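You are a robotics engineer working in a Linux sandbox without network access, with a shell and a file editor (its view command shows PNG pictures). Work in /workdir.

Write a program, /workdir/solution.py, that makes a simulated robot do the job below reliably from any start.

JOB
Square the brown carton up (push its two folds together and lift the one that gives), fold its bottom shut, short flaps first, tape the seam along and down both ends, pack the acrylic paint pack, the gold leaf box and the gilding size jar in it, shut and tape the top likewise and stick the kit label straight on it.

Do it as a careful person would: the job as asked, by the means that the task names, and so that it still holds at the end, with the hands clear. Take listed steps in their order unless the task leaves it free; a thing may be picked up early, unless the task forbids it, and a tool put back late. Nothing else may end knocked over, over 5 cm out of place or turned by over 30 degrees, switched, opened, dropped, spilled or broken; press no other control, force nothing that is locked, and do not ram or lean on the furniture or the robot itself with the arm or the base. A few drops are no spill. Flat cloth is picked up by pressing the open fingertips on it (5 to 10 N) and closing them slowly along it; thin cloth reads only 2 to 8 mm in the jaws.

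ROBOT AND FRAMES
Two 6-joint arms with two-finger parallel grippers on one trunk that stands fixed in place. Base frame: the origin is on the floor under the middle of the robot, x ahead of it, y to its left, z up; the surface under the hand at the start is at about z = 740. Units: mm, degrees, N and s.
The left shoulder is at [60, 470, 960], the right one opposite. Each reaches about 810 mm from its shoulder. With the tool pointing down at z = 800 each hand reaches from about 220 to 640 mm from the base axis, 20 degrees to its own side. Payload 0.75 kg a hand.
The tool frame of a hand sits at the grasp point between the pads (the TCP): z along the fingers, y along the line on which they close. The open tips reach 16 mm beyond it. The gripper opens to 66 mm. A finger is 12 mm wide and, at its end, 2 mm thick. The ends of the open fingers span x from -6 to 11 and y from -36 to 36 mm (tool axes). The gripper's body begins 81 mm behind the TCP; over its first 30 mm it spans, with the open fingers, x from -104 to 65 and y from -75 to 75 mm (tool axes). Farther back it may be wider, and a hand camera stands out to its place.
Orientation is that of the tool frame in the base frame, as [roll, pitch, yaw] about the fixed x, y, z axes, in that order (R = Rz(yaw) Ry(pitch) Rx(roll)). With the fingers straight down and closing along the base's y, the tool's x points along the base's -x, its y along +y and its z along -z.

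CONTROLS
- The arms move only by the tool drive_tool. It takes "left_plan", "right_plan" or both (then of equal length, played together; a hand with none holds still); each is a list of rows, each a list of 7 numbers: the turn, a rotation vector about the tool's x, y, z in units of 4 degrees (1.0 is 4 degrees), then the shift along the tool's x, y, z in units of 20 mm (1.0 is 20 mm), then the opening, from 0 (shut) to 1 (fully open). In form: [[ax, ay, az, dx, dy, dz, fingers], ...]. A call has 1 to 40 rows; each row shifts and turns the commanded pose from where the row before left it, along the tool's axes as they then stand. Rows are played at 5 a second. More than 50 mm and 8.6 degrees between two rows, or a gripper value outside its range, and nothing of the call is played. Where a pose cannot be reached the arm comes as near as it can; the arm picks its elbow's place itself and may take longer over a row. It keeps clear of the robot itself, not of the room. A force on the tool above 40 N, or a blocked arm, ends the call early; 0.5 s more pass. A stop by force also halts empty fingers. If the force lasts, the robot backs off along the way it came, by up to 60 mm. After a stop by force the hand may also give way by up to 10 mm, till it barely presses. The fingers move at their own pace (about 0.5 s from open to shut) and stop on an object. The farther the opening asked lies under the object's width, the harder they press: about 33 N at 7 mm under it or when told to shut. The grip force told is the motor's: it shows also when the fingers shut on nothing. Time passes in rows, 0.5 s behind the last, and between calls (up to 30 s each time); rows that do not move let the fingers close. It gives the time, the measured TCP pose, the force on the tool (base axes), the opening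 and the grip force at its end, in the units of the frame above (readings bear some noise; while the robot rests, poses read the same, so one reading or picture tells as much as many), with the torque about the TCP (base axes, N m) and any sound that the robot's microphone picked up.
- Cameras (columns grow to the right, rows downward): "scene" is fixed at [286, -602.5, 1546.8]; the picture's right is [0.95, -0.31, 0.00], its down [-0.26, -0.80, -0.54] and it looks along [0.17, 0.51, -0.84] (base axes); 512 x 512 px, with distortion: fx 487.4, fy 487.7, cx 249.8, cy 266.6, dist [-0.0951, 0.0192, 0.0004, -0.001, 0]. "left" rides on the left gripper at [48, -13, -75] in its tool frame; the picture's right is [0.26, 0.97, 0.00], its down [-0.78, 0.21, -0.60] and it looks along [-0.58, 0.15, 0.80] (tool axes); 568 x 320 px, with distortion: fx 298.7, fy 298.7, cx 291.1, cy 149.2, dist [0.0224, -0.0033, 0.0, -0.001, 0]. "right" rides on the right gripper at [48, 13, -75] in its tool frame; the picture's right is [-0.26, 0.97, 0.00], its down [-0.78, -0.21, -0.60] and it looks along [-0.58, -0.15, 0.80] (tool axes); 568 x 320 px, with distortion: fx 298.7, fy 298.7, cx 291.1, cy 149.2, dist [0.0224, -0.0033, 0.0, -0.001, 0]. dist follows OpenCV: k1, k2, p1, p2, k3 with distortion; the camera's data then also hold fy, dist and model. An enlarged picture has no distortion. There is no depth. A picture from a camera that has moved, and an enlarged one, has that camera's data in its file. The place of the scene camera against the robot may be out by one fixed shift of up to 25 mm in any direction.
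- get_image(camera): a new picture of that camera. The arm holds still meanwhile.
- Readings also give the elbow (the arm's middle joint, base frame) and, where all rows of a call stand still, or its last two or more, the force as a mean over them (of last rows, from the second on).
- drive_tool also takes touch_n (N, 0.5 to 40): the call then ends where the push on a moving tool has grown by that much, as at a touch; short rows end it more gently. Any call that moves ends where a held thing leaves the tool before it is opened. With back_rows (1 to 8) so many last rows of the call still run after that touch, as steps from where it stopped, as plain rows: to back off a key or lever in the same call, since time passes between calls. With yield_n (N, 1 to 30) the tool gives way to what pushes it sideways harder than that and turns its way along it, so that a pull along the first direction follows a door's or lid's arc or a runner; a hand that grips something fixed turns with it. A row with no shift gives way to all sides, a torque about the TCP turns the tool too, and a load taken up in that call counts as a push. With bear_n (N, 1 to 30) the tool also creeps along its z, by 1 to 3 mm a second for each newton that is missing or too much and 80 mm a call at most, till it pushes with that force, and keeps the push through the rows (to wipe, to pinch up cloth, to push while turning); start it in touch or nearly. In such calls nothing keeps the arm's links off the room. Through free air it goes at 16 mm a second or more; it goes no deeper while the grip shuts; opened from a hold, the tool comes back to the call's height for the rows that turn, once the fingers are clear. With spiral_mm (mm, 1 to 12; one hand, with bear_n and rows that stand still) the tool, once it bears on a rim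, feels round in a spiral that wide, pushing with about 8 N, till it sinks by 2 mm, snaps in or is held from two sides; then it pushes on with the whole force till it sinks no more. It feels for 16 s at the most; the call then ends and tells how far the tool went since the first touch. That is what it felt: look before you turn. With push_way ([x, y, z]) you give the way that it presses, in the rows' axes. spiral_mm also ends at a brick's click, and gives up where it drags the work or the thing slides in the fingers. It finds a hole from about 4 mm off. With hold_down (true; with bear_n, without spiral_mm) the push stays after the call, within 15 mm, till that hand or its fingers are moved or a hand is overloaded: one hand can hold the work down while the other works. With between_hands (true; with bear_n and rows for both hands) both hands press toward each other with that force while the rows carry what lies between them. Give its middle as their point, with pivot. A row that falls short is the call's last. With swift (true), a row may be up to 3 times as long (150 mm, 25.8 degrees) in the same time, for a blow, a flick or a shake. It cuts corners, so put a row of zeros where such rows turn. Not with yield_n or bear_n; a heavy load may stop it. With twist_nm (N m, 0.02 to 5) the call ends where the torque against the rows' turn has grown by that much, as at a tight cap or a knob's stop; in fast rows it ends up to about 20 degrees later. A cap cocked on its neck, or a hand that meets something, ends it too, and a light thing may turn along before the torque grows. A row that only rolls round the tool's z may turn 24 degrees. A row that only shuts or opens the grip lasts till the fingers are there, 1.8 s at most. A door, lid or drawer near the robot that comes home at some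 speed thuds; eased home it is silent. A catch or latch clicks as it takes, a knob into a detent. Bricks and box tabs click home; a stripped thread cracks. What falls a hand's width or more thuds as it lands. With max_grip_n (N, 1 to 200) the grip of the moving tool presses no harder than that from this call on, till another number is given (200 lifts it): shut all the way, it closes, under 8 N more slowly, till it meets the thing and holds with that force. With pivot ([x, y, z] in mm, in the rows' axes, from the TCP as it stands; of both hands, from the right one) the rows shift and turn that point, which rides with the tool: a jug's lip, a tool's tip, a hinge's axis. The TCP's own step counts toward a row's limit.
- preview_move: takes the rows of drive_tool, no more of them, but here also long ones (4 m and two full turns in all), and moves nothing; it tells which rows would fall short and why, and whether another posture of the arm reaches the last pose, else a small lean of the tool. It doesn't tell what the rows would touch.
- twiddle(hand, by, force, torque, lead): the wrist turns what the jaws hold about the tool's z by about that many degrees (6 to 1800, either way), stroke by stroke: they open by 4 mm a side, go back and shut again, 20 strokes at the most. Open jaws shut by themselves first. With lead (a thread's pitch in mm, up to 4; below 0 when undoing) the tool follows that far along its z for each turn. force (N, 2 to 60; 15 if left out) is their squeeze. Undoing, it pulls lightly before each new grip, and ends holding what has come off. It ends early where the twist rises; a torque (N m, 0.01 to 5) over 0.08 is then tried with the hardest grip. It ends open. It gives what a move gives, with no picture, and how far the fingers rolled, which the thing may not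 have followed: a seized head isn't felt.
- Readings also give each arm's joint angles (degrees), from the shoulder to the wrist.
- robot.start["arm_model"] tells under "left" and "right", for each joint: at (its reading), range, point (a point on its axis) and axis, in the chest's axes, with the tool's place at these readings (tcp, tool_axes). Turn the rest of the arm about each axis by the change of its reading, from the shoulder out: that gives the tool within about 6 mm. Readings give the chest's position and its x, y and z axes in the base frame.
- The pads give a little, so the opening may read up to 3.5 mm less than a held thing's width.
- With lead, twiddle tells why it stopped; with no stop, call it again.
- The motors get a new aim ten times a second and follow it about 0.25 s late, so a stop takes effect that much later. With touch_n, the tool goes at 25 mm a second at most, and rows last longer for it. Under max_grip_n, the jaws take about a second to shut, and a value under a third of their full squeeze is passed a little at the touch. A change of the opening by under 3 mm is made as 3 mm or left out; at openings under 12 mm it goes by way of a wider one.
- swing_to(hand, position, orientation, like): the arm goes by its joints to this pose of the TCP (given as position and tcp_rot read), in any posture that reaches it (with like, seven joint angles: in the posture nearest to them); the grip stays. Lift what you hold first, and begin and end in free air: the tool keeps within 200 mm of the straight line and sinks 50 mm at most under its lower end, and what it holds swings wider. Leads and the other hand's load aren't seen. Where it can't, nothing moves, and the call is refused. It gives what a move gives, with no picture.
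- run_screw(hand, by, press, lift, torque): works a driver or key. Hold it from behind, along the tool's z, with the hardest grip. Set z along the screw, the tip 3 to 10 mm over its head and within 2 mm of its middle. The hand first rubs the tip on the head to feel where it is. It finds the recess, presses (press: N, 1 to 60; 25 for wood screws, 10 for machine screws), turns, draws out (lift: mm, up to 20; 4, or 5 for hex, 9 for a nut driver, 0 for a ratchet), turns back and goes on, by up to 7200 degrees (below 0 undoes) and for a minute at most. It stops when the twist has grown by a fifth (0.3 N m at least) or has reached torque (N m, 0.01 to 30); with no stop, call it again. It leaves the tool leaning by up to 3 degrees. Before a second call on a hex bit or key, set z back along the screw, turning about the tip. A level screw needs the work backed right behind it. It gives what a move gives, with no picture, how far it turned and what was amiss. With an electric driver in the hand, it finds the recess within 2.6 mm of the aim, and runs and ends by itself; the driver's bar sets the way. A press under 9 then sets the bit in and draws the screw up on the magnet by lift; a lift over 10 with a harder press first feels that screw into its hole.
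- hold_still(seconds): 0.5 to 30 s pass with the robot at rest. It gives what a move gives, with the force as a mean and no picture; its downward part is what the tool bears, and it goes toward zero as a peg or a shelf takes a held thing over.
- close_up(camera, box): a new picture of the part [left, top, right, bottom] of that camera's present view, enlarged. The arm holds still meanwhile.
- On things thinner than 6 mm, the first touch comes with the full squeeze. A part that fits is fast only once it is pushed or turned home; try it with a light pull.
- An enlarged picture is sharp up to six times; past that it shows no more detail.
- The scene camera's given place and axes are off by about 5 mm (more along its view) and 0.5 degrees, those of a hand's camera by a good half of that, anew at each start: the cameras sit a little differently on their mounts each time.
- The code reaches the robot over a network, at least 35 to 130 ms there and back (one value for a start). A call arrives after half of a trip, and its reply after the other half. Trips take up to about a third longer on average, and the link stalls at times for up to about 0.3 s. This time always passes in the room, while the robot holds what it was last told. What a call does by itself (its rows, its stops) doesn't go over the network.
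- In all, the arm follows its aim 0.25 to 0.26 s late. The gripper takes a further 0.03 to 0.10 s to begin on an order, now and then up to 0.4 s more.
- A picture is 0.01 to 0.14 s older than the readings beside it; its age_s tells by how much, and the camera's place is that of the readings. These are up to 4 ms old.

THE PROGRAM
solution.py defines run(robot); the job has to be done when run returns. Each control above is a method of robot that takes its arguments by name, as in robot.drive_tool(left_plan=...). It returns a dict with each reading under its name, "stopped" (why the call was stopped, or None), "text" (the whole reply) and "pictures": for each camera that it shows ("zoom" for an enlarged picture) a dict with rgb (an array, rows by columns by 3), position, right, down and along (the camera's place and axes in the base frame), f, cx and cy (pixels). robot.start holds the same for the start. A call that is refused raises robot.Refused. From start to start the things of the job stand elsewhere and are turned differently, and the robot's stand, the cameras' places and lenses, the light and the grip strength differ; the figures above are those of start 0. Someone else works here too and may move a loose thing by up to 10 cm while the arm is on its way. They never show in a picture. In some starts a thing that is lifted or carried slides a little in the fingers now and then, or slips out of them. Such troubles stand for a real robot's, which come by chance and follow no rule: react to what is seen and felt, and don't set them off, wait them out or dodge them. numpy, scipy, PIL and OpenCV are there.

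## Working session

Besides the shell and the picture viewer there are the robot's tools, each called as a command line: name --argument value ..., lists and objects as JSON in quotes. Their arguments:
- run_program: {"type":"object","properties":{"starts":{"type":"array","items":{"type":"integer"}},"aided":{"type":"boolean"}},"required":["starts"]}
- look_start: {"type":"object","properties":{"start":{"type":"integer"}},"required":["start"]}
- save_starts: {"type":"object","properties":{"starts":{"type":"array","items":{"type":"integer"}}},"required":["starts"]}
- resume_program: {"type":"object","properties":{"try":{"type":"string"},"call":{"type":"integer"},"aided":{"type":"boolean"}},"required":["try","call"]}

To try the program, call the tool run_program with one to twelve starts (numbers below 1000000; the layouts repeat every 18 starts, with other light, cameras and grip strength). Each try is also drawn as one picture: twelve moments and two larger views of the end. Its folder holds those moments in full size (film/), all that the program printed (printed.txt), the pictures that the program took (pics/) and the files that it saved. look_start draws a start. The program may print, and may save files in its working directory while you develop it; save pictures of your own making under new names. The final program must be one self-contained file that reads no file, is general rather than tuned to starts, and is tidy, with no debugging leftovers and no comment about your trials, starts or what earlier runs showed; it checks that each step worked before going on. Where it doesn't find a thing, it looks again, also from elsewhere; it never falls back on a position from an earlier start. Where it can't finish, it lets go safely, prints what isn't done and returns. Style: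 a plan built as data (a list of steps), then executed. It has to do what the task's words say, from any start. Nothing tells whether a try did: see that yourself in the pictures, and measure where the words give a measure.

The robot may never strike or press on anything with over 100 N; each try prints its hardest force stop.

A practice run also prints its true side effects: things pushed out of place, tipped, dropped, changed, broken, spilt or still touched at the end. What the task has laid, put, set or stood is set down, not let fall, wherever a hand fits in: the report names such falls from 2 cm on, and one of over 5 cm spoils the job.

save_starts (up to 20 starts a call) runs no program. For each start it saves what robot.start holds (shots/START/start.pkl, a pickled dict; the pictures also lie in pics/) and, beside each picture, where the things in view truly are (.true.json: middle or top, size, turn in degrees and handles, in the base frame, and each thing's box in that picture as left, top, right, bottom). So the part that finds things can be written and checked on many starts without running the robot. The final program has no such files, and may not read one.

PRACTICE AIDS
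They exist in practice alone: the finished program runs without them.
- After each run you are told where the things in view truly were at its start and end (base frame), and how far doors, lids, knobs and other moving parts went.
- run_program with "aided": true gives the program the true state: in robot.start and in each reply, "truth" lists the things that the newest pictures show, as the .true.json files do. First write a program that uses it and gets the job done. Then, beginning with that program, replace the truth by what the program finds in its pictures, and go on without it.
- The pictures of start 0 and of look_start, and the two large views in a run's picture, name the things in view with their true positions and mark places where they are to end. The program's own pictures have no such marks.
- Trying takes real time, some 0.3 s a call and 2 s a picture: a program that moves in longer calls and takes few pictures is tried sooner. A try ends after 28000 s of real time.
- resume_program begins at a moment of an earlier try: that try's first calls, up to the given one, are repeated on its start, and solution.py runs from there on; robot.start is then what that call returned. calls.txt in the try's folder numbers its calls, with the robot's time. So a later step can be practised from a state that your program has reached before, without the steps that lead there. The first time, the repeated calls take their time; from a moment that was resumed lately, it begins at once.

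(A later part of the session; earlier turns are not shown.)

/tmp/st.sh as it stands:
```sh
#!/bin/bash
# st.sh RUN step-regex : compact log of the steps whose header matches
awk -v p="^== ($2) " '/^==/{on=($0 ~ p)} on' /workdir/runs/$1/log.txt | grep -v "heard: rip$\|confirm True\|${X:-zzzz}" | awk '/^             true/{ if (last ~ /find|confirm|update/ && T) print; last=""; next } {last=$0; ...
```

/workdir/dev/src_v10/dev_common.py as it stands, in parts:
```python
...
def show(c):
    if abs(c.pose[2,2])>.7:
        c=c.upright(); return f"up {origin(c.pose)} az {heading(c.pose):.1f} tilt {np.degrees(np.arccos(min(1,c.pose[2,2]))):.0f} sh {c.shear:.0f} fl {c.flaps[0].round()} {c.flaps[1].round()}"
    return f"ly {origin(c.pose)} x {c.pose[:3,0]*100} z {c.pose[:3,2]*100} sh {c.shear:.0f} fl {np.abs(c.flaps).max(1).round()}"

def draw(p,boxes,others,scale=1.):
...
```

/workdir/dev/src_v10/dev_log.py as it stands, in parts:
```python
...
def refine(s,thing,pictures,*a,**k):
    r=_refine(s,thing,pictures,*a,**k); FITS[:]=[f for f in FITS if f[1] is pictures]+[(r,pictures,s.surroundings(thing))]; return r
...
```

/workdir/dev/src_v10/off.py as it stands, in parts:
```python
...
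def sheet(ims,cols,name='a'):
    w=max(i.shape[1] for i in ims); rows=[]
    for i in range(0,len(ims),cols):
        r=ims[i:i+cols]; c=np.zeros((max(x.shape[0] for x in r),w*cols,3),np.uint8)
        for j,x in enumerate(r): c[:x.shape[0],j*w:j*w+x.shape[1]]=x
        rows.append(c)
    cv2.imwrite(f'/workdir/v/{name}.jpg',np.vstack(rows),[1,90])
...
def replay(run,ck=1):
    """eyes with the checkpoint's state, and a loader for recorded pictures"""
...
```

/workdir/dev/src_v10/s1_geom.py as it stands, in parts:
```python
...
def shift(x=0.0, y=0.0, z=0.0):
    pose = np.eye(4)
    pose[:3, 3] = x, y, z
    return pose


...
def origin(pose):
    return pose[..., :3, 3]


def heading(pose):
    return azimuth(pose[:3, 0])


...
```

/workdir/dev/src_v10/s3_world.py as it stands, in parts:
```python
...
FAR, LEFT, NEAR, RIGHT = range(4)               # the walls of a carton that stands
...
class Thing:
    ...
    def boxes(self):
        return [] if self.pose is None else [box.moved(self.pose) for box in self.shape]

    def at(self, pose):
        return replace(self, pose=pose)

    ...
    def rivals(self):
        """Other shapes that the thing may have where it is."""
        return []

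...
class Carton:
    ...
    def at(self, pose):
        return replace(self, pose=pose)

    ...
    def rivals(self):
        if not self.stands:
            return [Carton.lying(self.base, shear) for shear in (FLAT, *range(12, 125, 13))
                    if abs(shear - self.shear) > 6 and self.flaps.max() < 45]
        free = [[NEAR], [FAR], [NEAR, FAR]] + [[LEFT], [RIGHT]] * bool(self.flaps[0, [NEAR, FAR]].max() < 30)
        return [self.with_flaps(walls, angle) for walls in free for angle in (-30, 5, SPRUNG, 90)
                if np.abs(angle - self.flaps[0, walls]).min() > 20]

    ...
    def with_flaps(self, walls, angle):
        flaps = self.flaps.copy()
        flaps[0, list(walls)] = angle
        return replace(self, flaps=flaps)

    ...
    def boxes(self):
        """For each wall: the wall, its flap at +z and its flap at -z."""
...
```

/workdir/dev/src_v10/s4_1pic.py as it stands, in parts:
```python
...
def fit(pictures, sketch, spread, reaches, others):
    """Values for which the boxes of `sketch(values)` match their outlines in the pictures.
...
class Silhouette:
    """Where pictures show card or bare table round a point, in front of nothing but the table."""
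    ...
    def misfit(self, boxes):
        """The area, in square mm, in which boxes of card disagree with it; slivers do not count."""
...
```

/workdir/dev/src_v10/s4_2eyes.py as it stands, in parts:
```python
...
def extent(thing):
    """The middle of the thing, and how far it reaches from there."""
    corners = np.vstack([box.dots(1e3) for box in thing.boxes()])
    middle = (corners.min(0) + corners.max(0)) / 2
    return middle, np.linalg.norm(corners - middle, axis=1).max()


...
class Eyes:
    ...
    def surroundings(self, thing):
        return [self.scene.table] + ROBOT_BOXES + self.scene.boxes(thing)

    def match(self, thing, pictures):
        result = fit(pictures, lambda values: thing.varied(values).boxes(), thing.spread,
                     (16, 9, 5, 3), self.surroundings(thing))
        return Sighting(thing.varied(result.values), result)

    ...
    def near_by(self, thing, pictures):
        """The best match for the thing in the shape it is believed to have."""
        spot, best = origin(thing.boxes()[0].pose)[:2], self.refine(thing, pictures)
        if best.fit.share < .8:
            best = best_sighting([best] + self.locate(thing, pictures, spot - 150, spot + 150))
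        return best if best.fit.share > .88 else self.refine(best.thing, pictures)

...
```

View /workdir/v/a.jpg

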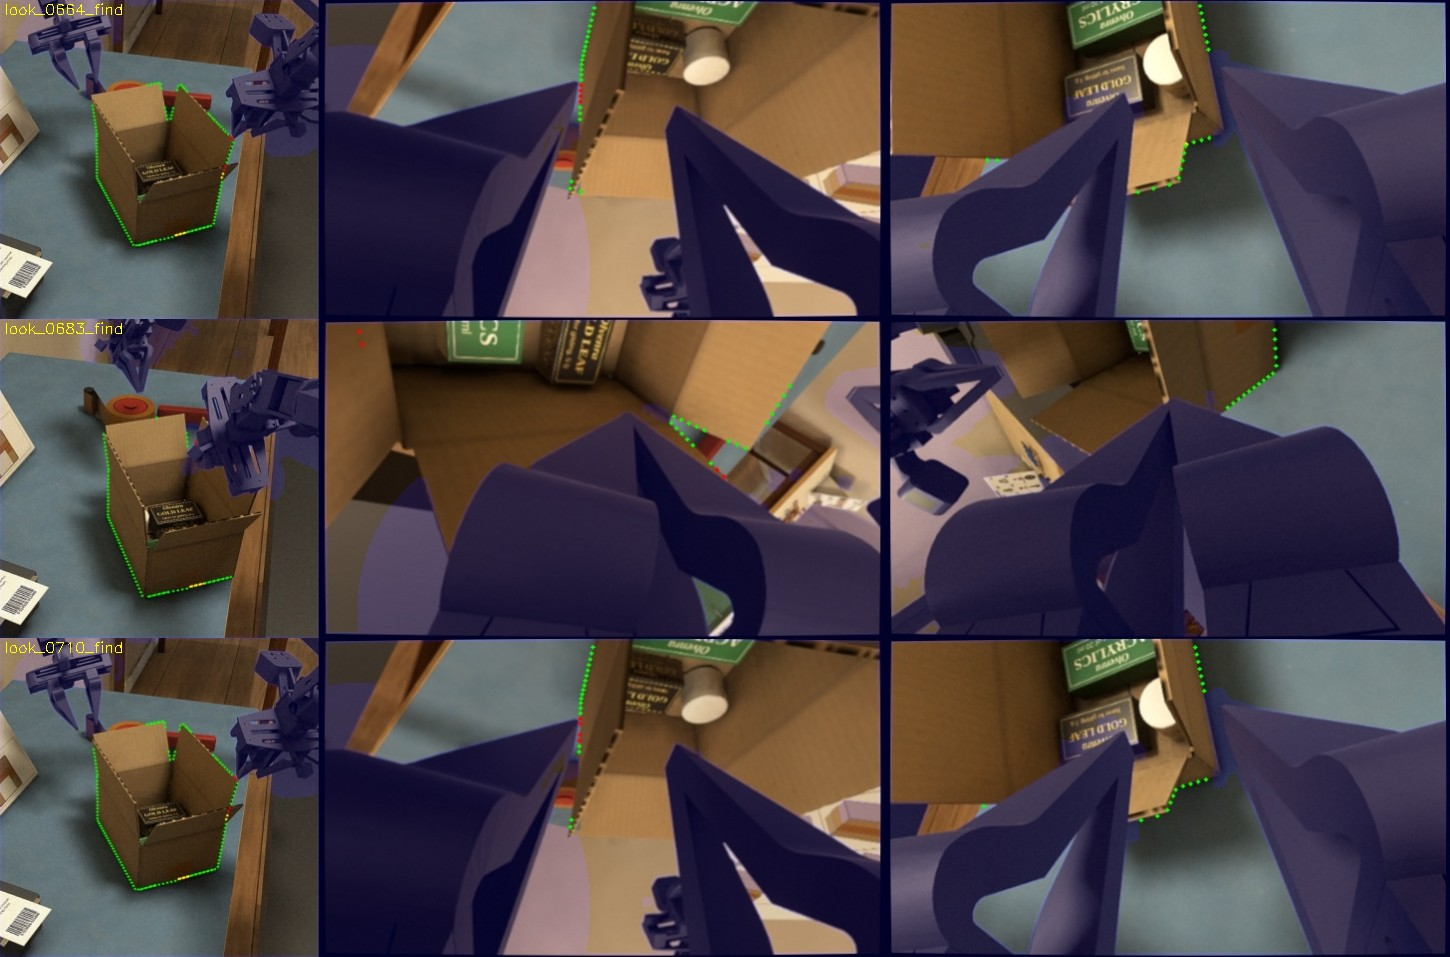

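```bash
cd /workdir; export OMP_NUM_THREADS=1 OPENBLAS_NUM_THREADS=1; cat > /tmp/t2.py <<'E'
exec(open('/workdir/src/off.py').read())
E,pics,S=replay('112_start1025',17)
c=E.scene.carton; print(show(c))
P=pics(665,667); print([(p.n,p.camera.name) for p in P])
c=c.with_flaps((LEFT,RIGHT),-32).with_flaps((NEAR,FAR),-8)
for dx in (0,4):
  g=c.at(shift(dx,8)@c.pose)
  best=E.near_by(g,P); middle,radius=extent(best.thing)
  seen=Silhouette(P,middle,radius+90,*E.surroundings(best.thing))
  print('best',show(best.thing),best.fit[1:],seen.misfit(best.thing.boxes()))
  r=E.refine(best.thing,P); print('again',show(r.thing),r.fit[1:],seen.misfit(r.thing.boxes()))
  for sh in best.thing.rivals():
    r=E.refine(sh,P); print('  ',sh.flaps[0].round(),seen.misfit(sh.boxes()),'->',r.thing.flaps[0].round(),r.fit[1:3],seen.misfit(r.thing.boxes()))
E
python /tmp/t2.py
```

```text
up [ 370.7 -155.9  792.2] az 123.5 tilt 0 sh 93 fl [ -8.   5.  -7. -35.] [90. 90. 90. 90.]
[(665, 'scene'), (666, 'left'), (667, 'right')]
best up [ 370.8 -155.9  792.2] az 123.5 tilt 0 sh 93 fl [ -8. -30.  -7. -36.] [90. 90. 90. 90.] (177, 190, 0.73239768692828) 0.0
again up [ 370.8 -155.9  792.2] az 123.5 tilt 0 sh 93 fl [ -8. -30.  -7. -36.] [90. 90. 90. 90.] (177, 190, 0.7314176404732107) 0.0
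   [ -8. -30. -30. -36.] 2196.0 -> [ -8. -30. -22. -36.] (142, 171) 792.0
   [ -8. -30.  45. -36.] 15480.0 -> [ -8. -31.  45. -36.] (147, 190) 15372.0
   [ -8. -30.  90. -36.] 15840.0 -> [ -8. -31.  90. -36.] (149, 214) 15840.0
   [-30. -30.  -7. -36.] 0.0 -> [-29. -30.  -8. -36.] (164, 206) 0.0
   [ 45. -30.  -7. -36.] 2844.0 -> [ 45. -30.  -7. -36.] (171, 197) 2844.0
   [ 90. -30.  -7. -36.] 11592.0 -> [ 90. -30.  -7. -36.] (171, 204) 11592.0
   [-30. -30. -30. -36.] 2196.0 -> [-29. -31. -22. -36.] (131, 190) 792.0
   [ 45. -30.  45. -36.] 18324.0 -> [ 45. -31.  45. -36.] (143, 200) 18648.0
   [ 90. -30.  90. -36.] 27432.0 -> [ 90. -31.  90. -36.] (146, 231) 27432.0
   [ -8.   5.  -7. -36.] 0.0 -> [ -8.   5.  -7. -36.] (168, 185) 0.0
   [ -8.  45.  -7. -36.] 0.0 -> [ -8.  45.  -7. -36.] (168, 185) 0.0
   [ -8.  90.  -7. -36.] 0.0 -> [ -8.  90.  -7. -36.] (168, 185) 0.0
   [ -8. -30.  -7.   5.] 936.0 -> [ -8. -31.  -7.   5.] (160, 190) 936.0
   [ -8. -30.  -7.  45.] 52092.0 -> [ -8. -31.  -7.  45.] (158, 200) 52020.0
   [ -8. -30.  -7.  90.] 75456.0 -> [ -8. -30.  -7.  90.] (161, 218) 75456.0
best up [ 370.8 -155.9  792.2] az 123.5 tilt 0 sh 93 fl [ -8. -30.  -7. -36.] [90. 90. 90. 90.] (177, 190, 0.7320409830609877) 0.0
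again up [ 370.8 -155.9  792.2] az 123.5 tilt 0 sh 93 fl [ -8. -30.  -7. -36.] [90. 90. 90. 90.] (177, 190, 0.7312777791887666) 0.0
   [ -8. -30. -30. -36.] 2196.0 -> [ -8. -30. -22. -36.] (143, 172) 792.0
   [ -8. -30.  45. -36.] 15480.0 -> [ -8. -31.  45. -36.] (147, 190) 15372.0
   [ -8. -30.  90. -36.] 15840.0 -> [ -8. -31.  90. -36.] (149, 214) 15840.0
   [-30. -30.  -7. -36.] 0.0 -> [-29. -30.  -8. -36.] (164, 206) 0.0
   [ 45. -30.  -7. -36.] 2844.0 -> [ 45. -30.  -7. -36.] (171, 197) 2844.0
   [ 90. -30.  -7. -36.] 11592.0 -> [ 90. -30.  -7. -36.] (171, 204) 11592.0
   [-30. -30. -30. -36.] 2196.0 -> [-29. -31. -22. -36.] (131, 190) 792.0
   [ 45. -30.  45. -36.] 18324.0 -> [ 45. -31.  45. -36.] (143, 200) 18684.0
   [ 90. -30.  90. -36.] 27432.0 -> [ 90. -31.  90. -36.] (146, 231) 27432.0
   [ -8.   5.  -7. -36.] 0.0 -> [ -8.   5.  -7. -36.] (168, 185) 0.0
   [ -8.  45.  -7. -36.] 0.0 -> [ -8.  45.  -7. -36.] (168, 185) 0.0
   [ -8.  90.  -7. -36.] 0.0 -> [ -8.  90.  -7. -36.] (168, 185) 0.0
   [ -8. -30.  -7.   5.] 936.0 -> [ -8. -31.  -7.   5.] (160, 190) 936.0
   [ -8. -30.  -7.  45.] 52092.0 -> [ -8. -31.  -7.  45.] (157, 200) 52020.0
   [ -8. -30.  -7.  90.] 75456.0 -> [ -8. -30.  -7.  90.] (161, 218) 75456.0
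```

```bash
cd /workdir; grep -n "Setback" runs/112_start1020/log.txt; awk '/^== 13/{c++} c==1' runs/112_start1020/log.txt | sed 's/  */ /g' | cut -c1-150 | head -40; ls runs/112_start1020/look_0[45][0-9][0-9]_* | tail -30 | head -12
```

```text
180:!! Setback at 'pack the acrylic paint pack': the acrylic paint pack does not stay in one place
208:!! Setback at 'pack the acrylic paint pack': the acrylic paint pack does not stay in one place
236:!! Setback at 'pack the acrylic paint pack': the acrylic paint pack does not stay in one place
264:!! Setback at 'pack the acrylic paint pack': the acrylic paint pack does not stay in one place
== 13 pack the acrylic paint pack (call 538, t 1104, real 1914)
 540 confirm False [28/37 d1.3 n1 p2] acrylic paint pack [570.5 355.8] 0 err [ 0.4 -3.8] 0.2
 542 find None [25/28 d1.6 n2 p2] acrylic paint pack [566.6 365.1] -1 err [-3.5 5.6] -1.2
 548 confirm False [28/38 d1.3 n1 p2] acrylic paint pack [570.6 355.9] 0 err [ 0.5 -3.6] 0.1
 550 find None [27/28 d1.5 n1 p2] acrylic paint pack [566.3 362.6] 2 err [-3.7 3. ] 1.5
 556 confirm False [28/38 d1.3 n1 p2] acrylic paint pack [570.6 355.9] 1 err [ 0.6 -3.6] 0.3
 558 find None [23/29 d1.3 n6 p2] acrylic paint pack [566.4 361.7] 1 err [-3.7 2.2] 0.5
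 564 confirm False [28/38 d1.3 n1 p2] acrylic paint pack [570.6 355.8] 0 err [ 0.5 -3.7] 0.2
 566 find None [22/28 d1.7 n6 p2] acrylic paint pack [566.2 362.4] 1 err [-3.8 2.9] 0.6
 572 confirm False [28/38 d1.3 n1 p2] acrylic paint pack [570.6 356. ] 0 err [ 0.5 -3.6] 0.3
 574 find None [26/28 d1.8 n2 p2] acrylic paint pack [566.3 365.5] -0 err [-3.7 5.9] -0.3
 580 confirm False [28/38 d1.3 n1 p2] acrylic paint pack [570.6 355.9] 0 err [ 0.5 -3.7] 0.2
 582 find None [24/28 d1.6 n2 p2] acrylic paint pack [566.4 365.6] 0 err [-3.6 6.1] -0.1
!! Setback at 'pack the acrylic paint pack': the acrylic paint pack does not stay in one place
 true up [353.2 -21.1 792.5] az 106.7 tilt 0 sh 92 fl [-34. -33. -34. 0.] [90. 90. 90. 0.]
 589 away r [ 393 -627 1169] e[ 0.5 -2. -2.3] r0.4 F[-6 2 -6] w65.9
 590 away l [489 308 918] e[ 0.9 -0.7 0.2] r0.2 F[ 0 0 -4] w65.7
 590 find None [226/246 d0.6 n1 p3] up [354.8 -18.2 792.2] az 107.0 tilt 0 sh 92 fl [-34. -28. -35. -36.] [90. 90. 90. 90.]
 true up [355.7 -17.3 792.4] az 107.0 tilt 0 sh 92 fl [-34. -33. -34. -37.] [90. 90. 90. 0.]
 596 find None [220/243 d0.6 n1 p3] up [355.3 -18.1 792.2] az 107.0 tilt 0 sh 92 fl [-34. -29. -36. -33.] [90. 90. 90. 90.]
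 true up [355.7 -17.3 792.4] az 107.0 tilt 0 sh 92 fl [-34. -33. -34. -37.] [90. 90. 90. 0.]
 599 find None [220/242 d0.7 n1 p3] up [355.7 -18.1 792.2] az 107.0 tilt 0 sh 92 fl [-34. -29. -35. -32.] [90. 90. 90. 90.]
 true up [355.7 -17.3 792.4] az 107.0 tilt 0 sh 92 fl [-34. -33. -34. -37.] [90. 90. 90. 0.]
 602 find None [219/242 d0.7 n1 p3] up [356. -18.1 792.2] az 107.0 tilt 0 sh 92 fl [-34. -29. -34. -31.] [90. 90. 90. 90.]
 true up [355.7 -17.3 792.4] az 107.0 tilt 0 sh 92 fl [-34. -33. -34. -37.] [90. 90. 90. 0.]
 605 find None [219/240 d0.7 n1 p3] up [356.1 -18. 792.2] az 107.1 tilt 0 sh 92 fl [-34. -29. -35. -31.] [90. 90. 90. 90.]
 true up [355.7 -17.3 792.4] az 107.0 tilt 0 sh 92 fl [-34. -33. -34. -37.] [90. 90. 90. 0.]
runs/112_start1020/look_0424_find.jpg
runs/112_start1020/look_0431_confirm.jpg
runs/112_start1020/look_0438_confirm.jpg
runs/112_start1020/look_0448_find.jpg
runs/112_start1020/look_0459_confirm.jpg
runs/112_start1020/look_0467_confirm.jpg
runs/112_start1020/look_0478_find.jpg
runs/112_start1020/look_0493_confirm.jpg
runs/112_start1020/look_0496_find.jpg
runs/112_start1020/look_0502_confirm.jpg
runs/112_start1020/look_0510_confirm.jpg
runs/112_start1020/look_0516_find.jpg
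```

```bash
cd /workdir; export OMP_NUM_THREADS=1 OPENBLAS_NUM_THREADS=1; cat > /tmp/t3.py <<'E'
exec(open('/workdir/src/off.py').read())
E,pics,S=replay('112_start1020',13)
it=E.scene.items[0]; print(origin(it.pose))
ims=[]
for rng in ((541,542),(543,544),(545,548)):
  P=pics(*rng); print([(p.n,p.camera.name) for p in P])
  for sub in [P]+[[p] for p in P]:
    s=E.match(it,sub); s=E.match(s.thing,sub); print('  ',[p.camera.name for p in sub],origin(s.thing.pose).round(1),round(heading(s.thing.pose),1),s.fit[1:])
    if len(sub)==1: ims.append(draw(sub[0],s.thing.boxes(),E.surroundings(it)))
sheet([cv2.resize(i,(int(i.shape[1]*400/i.shape[0]),400)) for i in ims],2)
E
python /tmp/t3.py; sed -n 1,12p runs/112_start1020/log.txt | cut -c1-220; awk '/^== 13/{c++} c==5' runs/112_start1020/log.txt | sed 's/  */ /g' | cut -c1-150 | head -24
```

```text
[566.2 361.2 740. ]
[(541, 'scene'), (542, 'left')]
   ['scene', 'left'] [570.6 355.7 740. ] 0.4 (28, 37, 1.3171025980867228)
   ['scene'] [570.6 355.7 740. ] 0.4 (28, 28, 1.307457121430642)
   ['left'] [564.8 362.  740. ] 0.0 (7, 7, 4.982897670646245)
[(543, 'scene'), (544, 'left')]
   ['scene', 'left'] [570.6 355.8 740. ] 0.4 (28, 37, 1.3181163050537825)
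   ['scene'] [570.6 355.8 740. ] 0.4 (28, 28, 1.3063530533418697)
   ['left'] [564.8 362.  740. ] -0.0 (7, 7, 4.9896804209683365)
[(546, 'left'), (547, 'scene')]
   ['left', 'scene'] [570.7 362.2 740. ] 2.4 (26, 54, 1.541206391413455)
   ['left'] [566.5 365.1 740. ] -1.8 (24, 28, 1.5797175917780093)
   ['scene'] [570.6 355.7 740. ] 0.3 (28, 28, 1.3233361920948163)
== 0 find the things (call 0, t 0, real 1)
    calibrated 2783 2891 21
    calibrated 2783 2891 21
    edges 275.0 400.0 gauge [2.7 3.9 0. ] 0.2 offs [-0.4 -0.3  0.8 -0.5 -0.   0.7] [ 0.6  0.1 -0.2 -0.1 -1.3  0.8]
       ly [ 463.3 -245.8  746.1] x [   0.4 -100.     0. ] z [-100.    -0.4    0. ] sh 2 fl [0. 0.]
       tape gun [ 478.8 -561.4] 10 err [0.3 0.4] -0.2
       label feeder [552.9  44.5] 0 err [-4.3 -0. ] -0.2
       leaflet [ 717.3 -273.7] 0
       acrylic paint pack [577.9 155.9] 16 err [-2.9 -0.7] 0.6
       gold leaf box [448.4  50.4] -19 err [-0.8  1.3] -0.0
       gilding size jar [298.8 118.7] 0 err [-2.1 -0.9] 0.0
== 1 lay the flat carton ready (call 65, t 195, real 688)
== 13 pack the acrylic paint pack (call 830, t 1405, real 2268)
 831 find None [24/30 d1.3 n6 p2] acrylic paint pack [566. 361.] 1 err [-4. 1.4] 1.1
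 836 confirm False [28/38 d1.3 n1 p2] acrylic paint pack [570.5 355.8] 0 err [ 0.4 -3.7] 0.3
 838 find None [23/29 d1.4 n6 p2] acrylic paint pack [566.4 362.3] 1 err [-3.6 2.7] 0.5
 844 confirm False [28/37 d1.3 n1 p2] acrylic paint pack [570.6 355.9] 0 err [ 0.6 -3.6] 0.2
 846 find None [22/28 d1.3 n6 p2] acrylic paint pack [566.4 362.6] 1 err [-3.6 3.1] 0.9
 852 confirm False [28/38 d1.3 n1 p2] acrylic paint pack [570.6 356. ] 0 err [ 0.6 -3.6] 0.2
 854 find None [27/29 d1.8 n6 p2] acrylic paint pack [566.4 364.1] 2 err [-3.6 4.6] 1.9
 860 confirm False [28/38 d1.3 n1 p2] acrylic paint pack [570.5 355.9] 1 err [ 0.5 -3.7] 0.3
 862 find None [26/28 d1.4 n6 p2] acrylic paint pack [566.5 365.2] 0 err [-3.6 5.7] 0.0
 868 confirm False [28/38 d1.3 n1 p2] acrylic paint pack [570.5 355.9] 0 err [ 0.5 -3.7] 0.2
 870 find None [22/29 d1.3 n6 p2] acrylic paint pack [566.5 361.6] 1 err [-3.5 2.1] 0.7
 876 confirm True [28/38 d1.3 n1 p2] acrylic paint pack [570.5 355.8] 0 err [ 0.4 -3.8] 0.2
 883 confirm True [28/40 d1.3 n1 p2] acrylic paint pack [570.6 355.8] 0 err [ 0.6 -3.8] 0.2
 888 lift l [585 362 831] e[-1.3 0. -3.4] r0.3 F[ 1 -2 -6] w51.1
 896 down l [325 13 767] e[-1.1 0.2 1.5] r0.5 F[-10 14 1] w51.1
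 898 find None [82/85 d1.1 n1 p2] up [357. -17. 792.2] az 106.7 tilt 0 sh 93 fl [-30. -29. -35. -37.] [90. 90. 90. 90.]
 true up [355.7 -17.3 792.4] az 106.9 tilt 0 sh 92 fl [-34. -33. -34. -37.] [90. 90. 90. 0.]
 900 item_shows True (2 calls)
== 14 pack the gold leaf box (call 902, t 1497, real 2350)
 904 confirm False [24/30 d1.4 n1 p2] gold leaf box [345. 357.8] -0 err [ 2. -4.9] -0.5
 906 find None [25/25 d1.3 n1 p2] gold leaf box [339.1 362.1] 1 err [-3.9 -0.6] 0.4
 912 confirm False [24/29 d1.4 n1 p2] gold leaf box [345.1 357.8] -0 err [ 2. -4.9] -0.4
 914 find None [25/25 d1.3 n1 p2] gold leaf box [339.2 362.5] 1 err [-3.9 -0.2] 0.5
```

View /workdir/v/a.jpg

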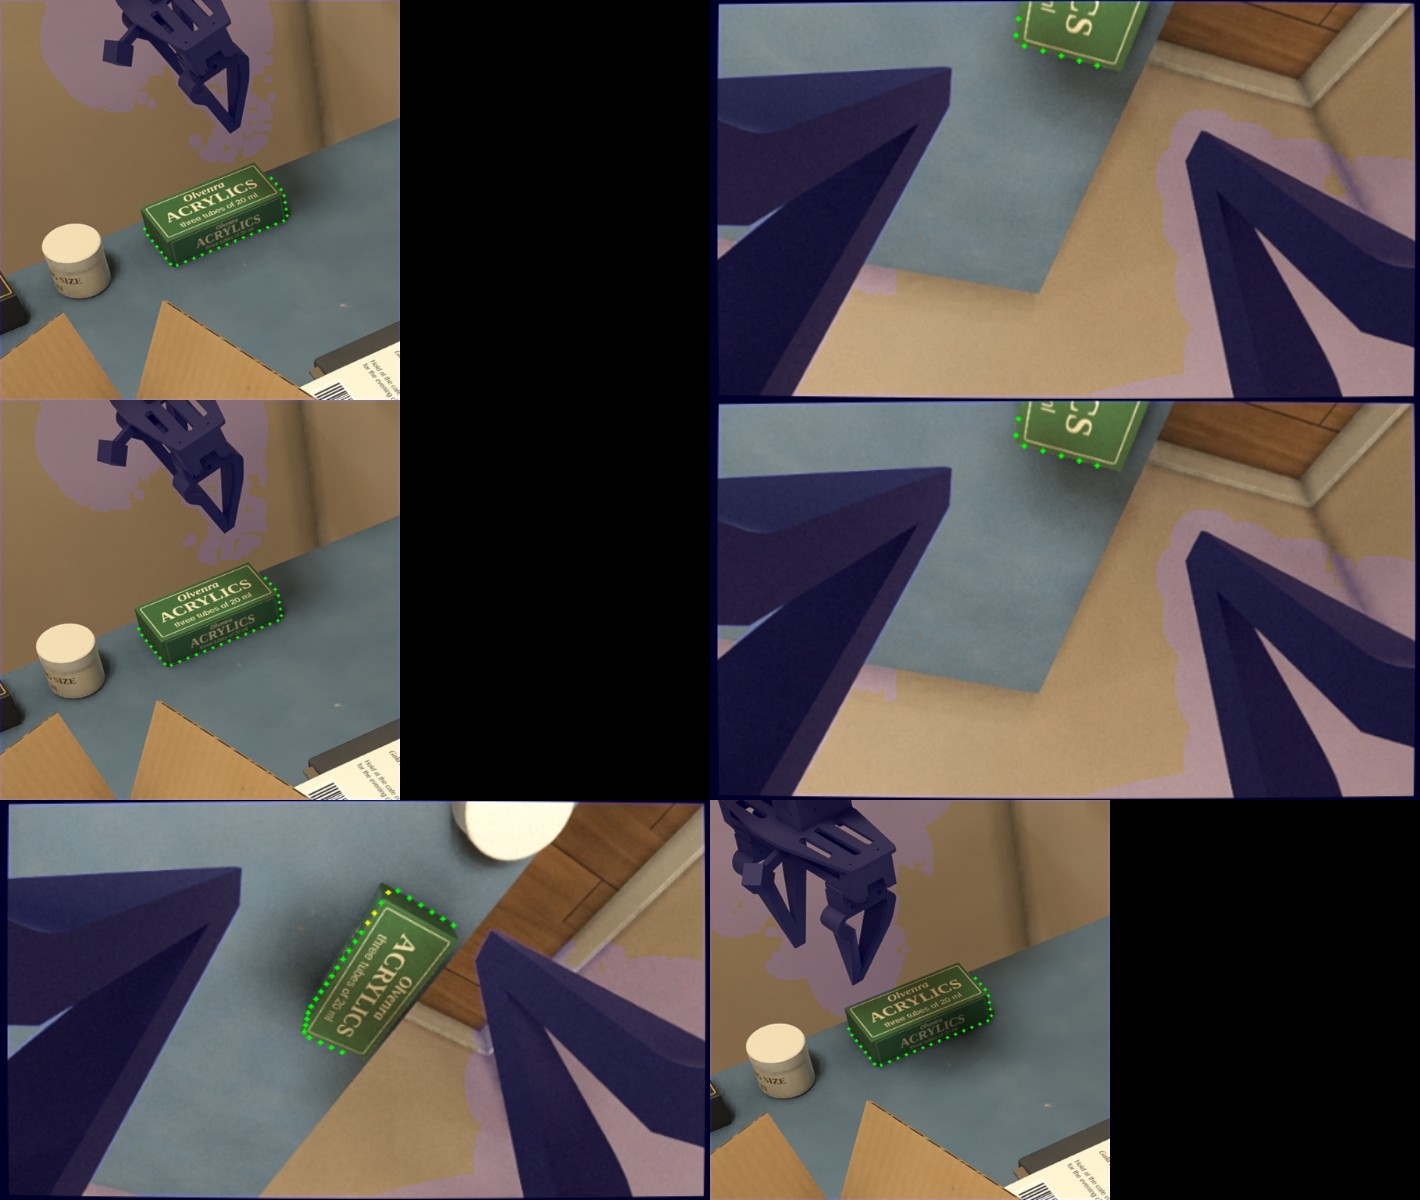

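```bash
cd /workdir; for r in 1017 1035 1053; do echo "#### $r"; T=1 W=190 /tmp/st.sh 112_start$r '21' | head -14; done; grep -n -B6 "Setback" runs/112_start1017/log.txt | sed 's/  */ /g' | cut -c1-150 | head -24; grep -n -B14 "tape the bottom'" runs/112_start1025/log.txt | sed 's/  */ /g' | cut -c1-170
```

```text
#### 1017
== 21 make room for the label (call 784, t 1590)
 784 find None [154/189 d0.8 n2 p3] label feeder [584.6 18.6] 29 err [-2 1] -1.0
 true up [367.3 -162.8 792.2] az 122.7 tilt 0 sh 92 fl [90 90 90 90] [0 90 90 90]
 808 take l [307 -69 819] e[0.1 0.1 -1.1] r0.1 F[-9 14 5] w49.0 | r [426 -255 822] e[-1.8 0.5 1.7] r0.3 F[15 -8 -5] w48.1
 809 move l [311 -110 838] e[6.2 0 17.6] r2.1 F[-16 27 20] w48.7 | r [437 -288 841] e[1.9 2.3 21.1] r1.1 F[-2 -14 26] w49.3
 STOP stopped in row 1 (left hand): the force on the tool passed its limit at 45 N (the readings are from after the stop); the commanded pose is now the measured one
!! Setback at 'make room for the label': a move was stopped: stopped in row 1 (left hand): the force on the tool passed its limit at 45 N (the readings are from after the stop); the commande
 true up [381.9 -195.2 792.2] az 125.0 tilt 0 sh 92 fl [90 0 90 90] [90 0 0 0]
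 812 away r [439 -288 898] e[0.4 2.9 5.3] r1.4 F[1 0 -5] w60.6
 813 away l [312 -116 901] e[0.4 -3.8 13.1] r1.4 F[0 0 -5] w60.9
 813 find None [210/225 d0.6 n1 p3] up [378.7 -201.7 792.2] az 124.0 tilt 0 sh 92 fl [90 90 90 90] [90 90 90 90]
 true up [378.2 -201.9 792.2] az 123.7 tilt 0 sh 92 fl [90 90 90 90] [90 0 0 0]
#### 1035
== 21 make room for the label (call 721, t 1454)
 721 find None [152/184 d0.9 n2 p3] label feeder [584.8 19.1] 30 err [-1.3 2.2] -0.8
 true up [367.6 -163.4 792.2] az 122.7 tilt 0 sh 92 fl [90 90 90 90] [90 90 90 90]
 742 take l [309 -68 820] e[0.9 2.1 -0.4] r0.1 F[-7 11 5] w48.1 | r [427 -254 820] e[-1.7 2.4 0.2] r0.6 F[10 -11 -5] w48.5
 STOP stopped in row 13 (left hand): the force on the tool passed its limit at 40 N (the readings are from after the stop); the commanded pose is now the measured one
 743 move l [311 -110 841] e[0 0 0] r0.0 F[0 2 1] w48.1 | r [437 -287 841] e[0 0 0] r0.0 F[0 -1 0] w46.5
!! Setback at 'make room for the label': a move was stopped: stopped in row 13 (left hand): the force on the tool passed its limit at 40 N (the readings are from after the stop); the command
 true up [372.6 -195.5 792.2] az 125.8 tilt 0 sh 92 fl [90 0 90 90] [0 0 0 0]
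 745 away r [440 -286 897] e[3.1 0.9 6.4] r1.4 F[0 0 -5] w58.4
 746 away l [312 -110 905] e[0.6 -0.8 14.2] r1.7 F[1 0 -5] w60.3
 746 find None [86/96 d1.1 n6 p3] up [372.4 -199.6 792.2] az 126.3 tilt 0 sh 92 fl [90 90 90 90] [90 90 90 90]
 true up [370 -201.3 792.2] az 125.1 tilt 0 sh 92 fl [90 90 90 90] [0 0 0 0]
#### 1053
== 21 make room for the label (call 800, t 1544)
 800 find None [173/186 d0.7 n1 p3] label feeder [586 18.6] 30 err [-1.5 1.4] -0.4
 812 confirm False [47/47 d1.3 n1 p3] up [367.9 -158.7 792.2] az 122.6 tilt 0 sh 91 fl [90 90 90 90] [90 90 90 90]
 true up [366.7 -158.1 792.2] az 122.7 tilt 0 sh 92 fl [90 90 90 90] [90 90 90 90]
 815 find None [47/47 d1.3 n1 p3] up [367.9 -158.7 792.2] az 122.6 tilt 0 sh 91 fl [90 90 90 90] [90 90 90 90]
 true up [366.6 -158.1 792.2] az 122.7 tilt 0 sh 92 fl [90 90 90 90] [0 90 90 90]
 831 take l [308 -65 821] e[0 0.1 0.3] r0.0 F[-7 11 3] w46.7 | r [427 -251 820] e[-1 1.6 -0.4] r0.3 F[10 -10 -5] w48.6
 STOP stopped in row 13 (left hand): the force on the tool passed its limit at 40 N (the readings are from after the stop); the commanded pose is now the measured one
 832 move l [312 -112 842] e[0 0 0] r0.0 F[0 0 1] w47.0 | r [436 -288 842] e[0 0 0] r0.0 F[0 -1 1] w46.4
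!! Setback at 'make room for the label': a move was stopped: stopped in row 13 (left hand): the force on the tool passed its limit at 40 N (the readings are from after the stop); the command
 true up [378.5 -193 792.2] az 125.3 tilt 0 sh 92 fl [90 90 90 90] [0 0 0 0]
 834 away r [438 -287 898] e[2.5 0.5 5.9] r1.3 F[-1 -1 -4] w58.6
 835 away l [312 -115 906] e[0.6 -3.6 13.9] r1.3 F[-1 1 -5] w58.9
 835 find None [298/307 d0.4 n5 p3] up [376.7 -197.8 792.2] az 125.1 tilt 0 sh 92 fl [90 90 90 90] [90 90 90 90]
16- 93 confirm True [61/73 d1.3 n1 p2] gold leaf box [353.7 -18.2] -68 err [-0.6 -0. ] -0.2
17- 98 lift l [351 -9 841] e[ 1.1 -1.9 2.5] r0.4 F[ 0 0 -4] w49.0
18- 102 down l [324 353 759] e[ 0.4 0.6 -0. ] r0.7 F[2 0 6] w49.0
19- 104 find None [38/45 d1.1 n6 p2] gold leaf box [335.6 357.2] -0 err [-0.3 6.2] 0.1
20- 110 confirm True [44/45 d1.5 n1 p2] gilding size jar [448.2 -0.4] 0 err [0.8 1.7] 0.0
21- 117 confirm True [59/67 d1.1 n1 p2] gilding size jar [447. -0.8] 0 err [-0.4 1.3] 0.0
22:!! Setback at 'lay the flat carton ready': the hand does not get round the gilding size jar
--
268- true up [ 367.3 -162.8 792.2] az 122.7 tilt 0 sh 92 fl [90. 90. 90. 90.] [ 0. 90. 90. 90.]
269- 804 confirm True [89/91 d1.1 n1 p3] up [ 367.6 -162.8 792.2] az 123.0 tilt 0 sh 93 fl [90. 90. 90. 90.] [90. 90. 90. 90.]
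270- true up [ 367.3 -162.9 792.2] az 122.7 tilt 0 sh 92 fl [90. 90. 90. 90.] [90. 90. 0. 90.]
271- 808 take l [307 -69 819] e[ 0.1 0.1 -1.1] r0.1 F[-9 14 5] w49.0 | r [ 426 -255 822] e[-1.8 0.5 1.7] r0.3 F[15 -8 -5] w48.1
272- 809 move l [ 311 -110 838] e[ 6.2 0. 17.6] r2.1 F[-16 27 20] w48.7 | r [ 437 -288 841] e[ 1.9 2.3 21.1] r1.1 F[ -2 -14 26] w49.3
273- STOP stopped in row 1 (left hand): the force on the tool passed its limit at 45 N (the readings are from after the stop); the commanded pose is n
274:!! Setback at 'make room for the label': a move was stopped: stopped in row 1 (left hand): the force on the tool passed its limit at 45 N (the rea
104- 323 away l [ 345 -110 975] e[ 6.2 1.2 -1. ] r0.6 F[ 0 1 -5] w61.2
105- 330 press l [385 -71 925] e[-2.5 0.3 -0.9] r0.6 F[ 7 -8 17] w0.0
106- 330 update None [96/108 d2.1 n2 p2] up [ 369.5 -152.7 866.5] az 122.3 tilt 0 sh 88 fl [90. 90. 90. 90.] [ 3. 1. -0. -0.]
107- true up [ 369.8 -154.1 866.2] az 122.8 tilt 0 sh 87 fl [90. 90. 90. 90.] [ 3. 0. -1. 0.]
108- 332 in_hand [49/114 p3] [ 2.6 1.6 2.8 0.5 -0.4 -0.1] nominal [-6. -2. 16.] seen [-6. -3. 12.] true slant -94 roller [-7 -4 13]
109- heard: rip, rip, rip, rip
110- heard: rip, rip
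111- heard: snap
112- 338 finish r [ 289 1 1060] e[-1. -1.8 0.3] r1.2 F[-1 16 0] w22.1
113- 347 down r [ 423 -509 760] e[-0.9 -2.7 -0.4] r0.7 F[-4 0 2] w21.8
114- 350 find None [331/350 d0.7 n1 p3] up [ 370.9 -156.5 866.5] az 123.3 tilt 0 sh 88 fl [90. 90. 90. 90.] [1. 2. 0. 0.]
115- true up [ 370.7 -156.3 866.4] az 123.9 tilt 0 sh 87 fl [90. 90. 90. 90.] [ 1. 0. 0. -0.]
116- 357 tape_shows True (2 calls)
117- 359 tape_shows False (6 calls)
118:!! Setback at 'tape the bottom': it has not worked
```

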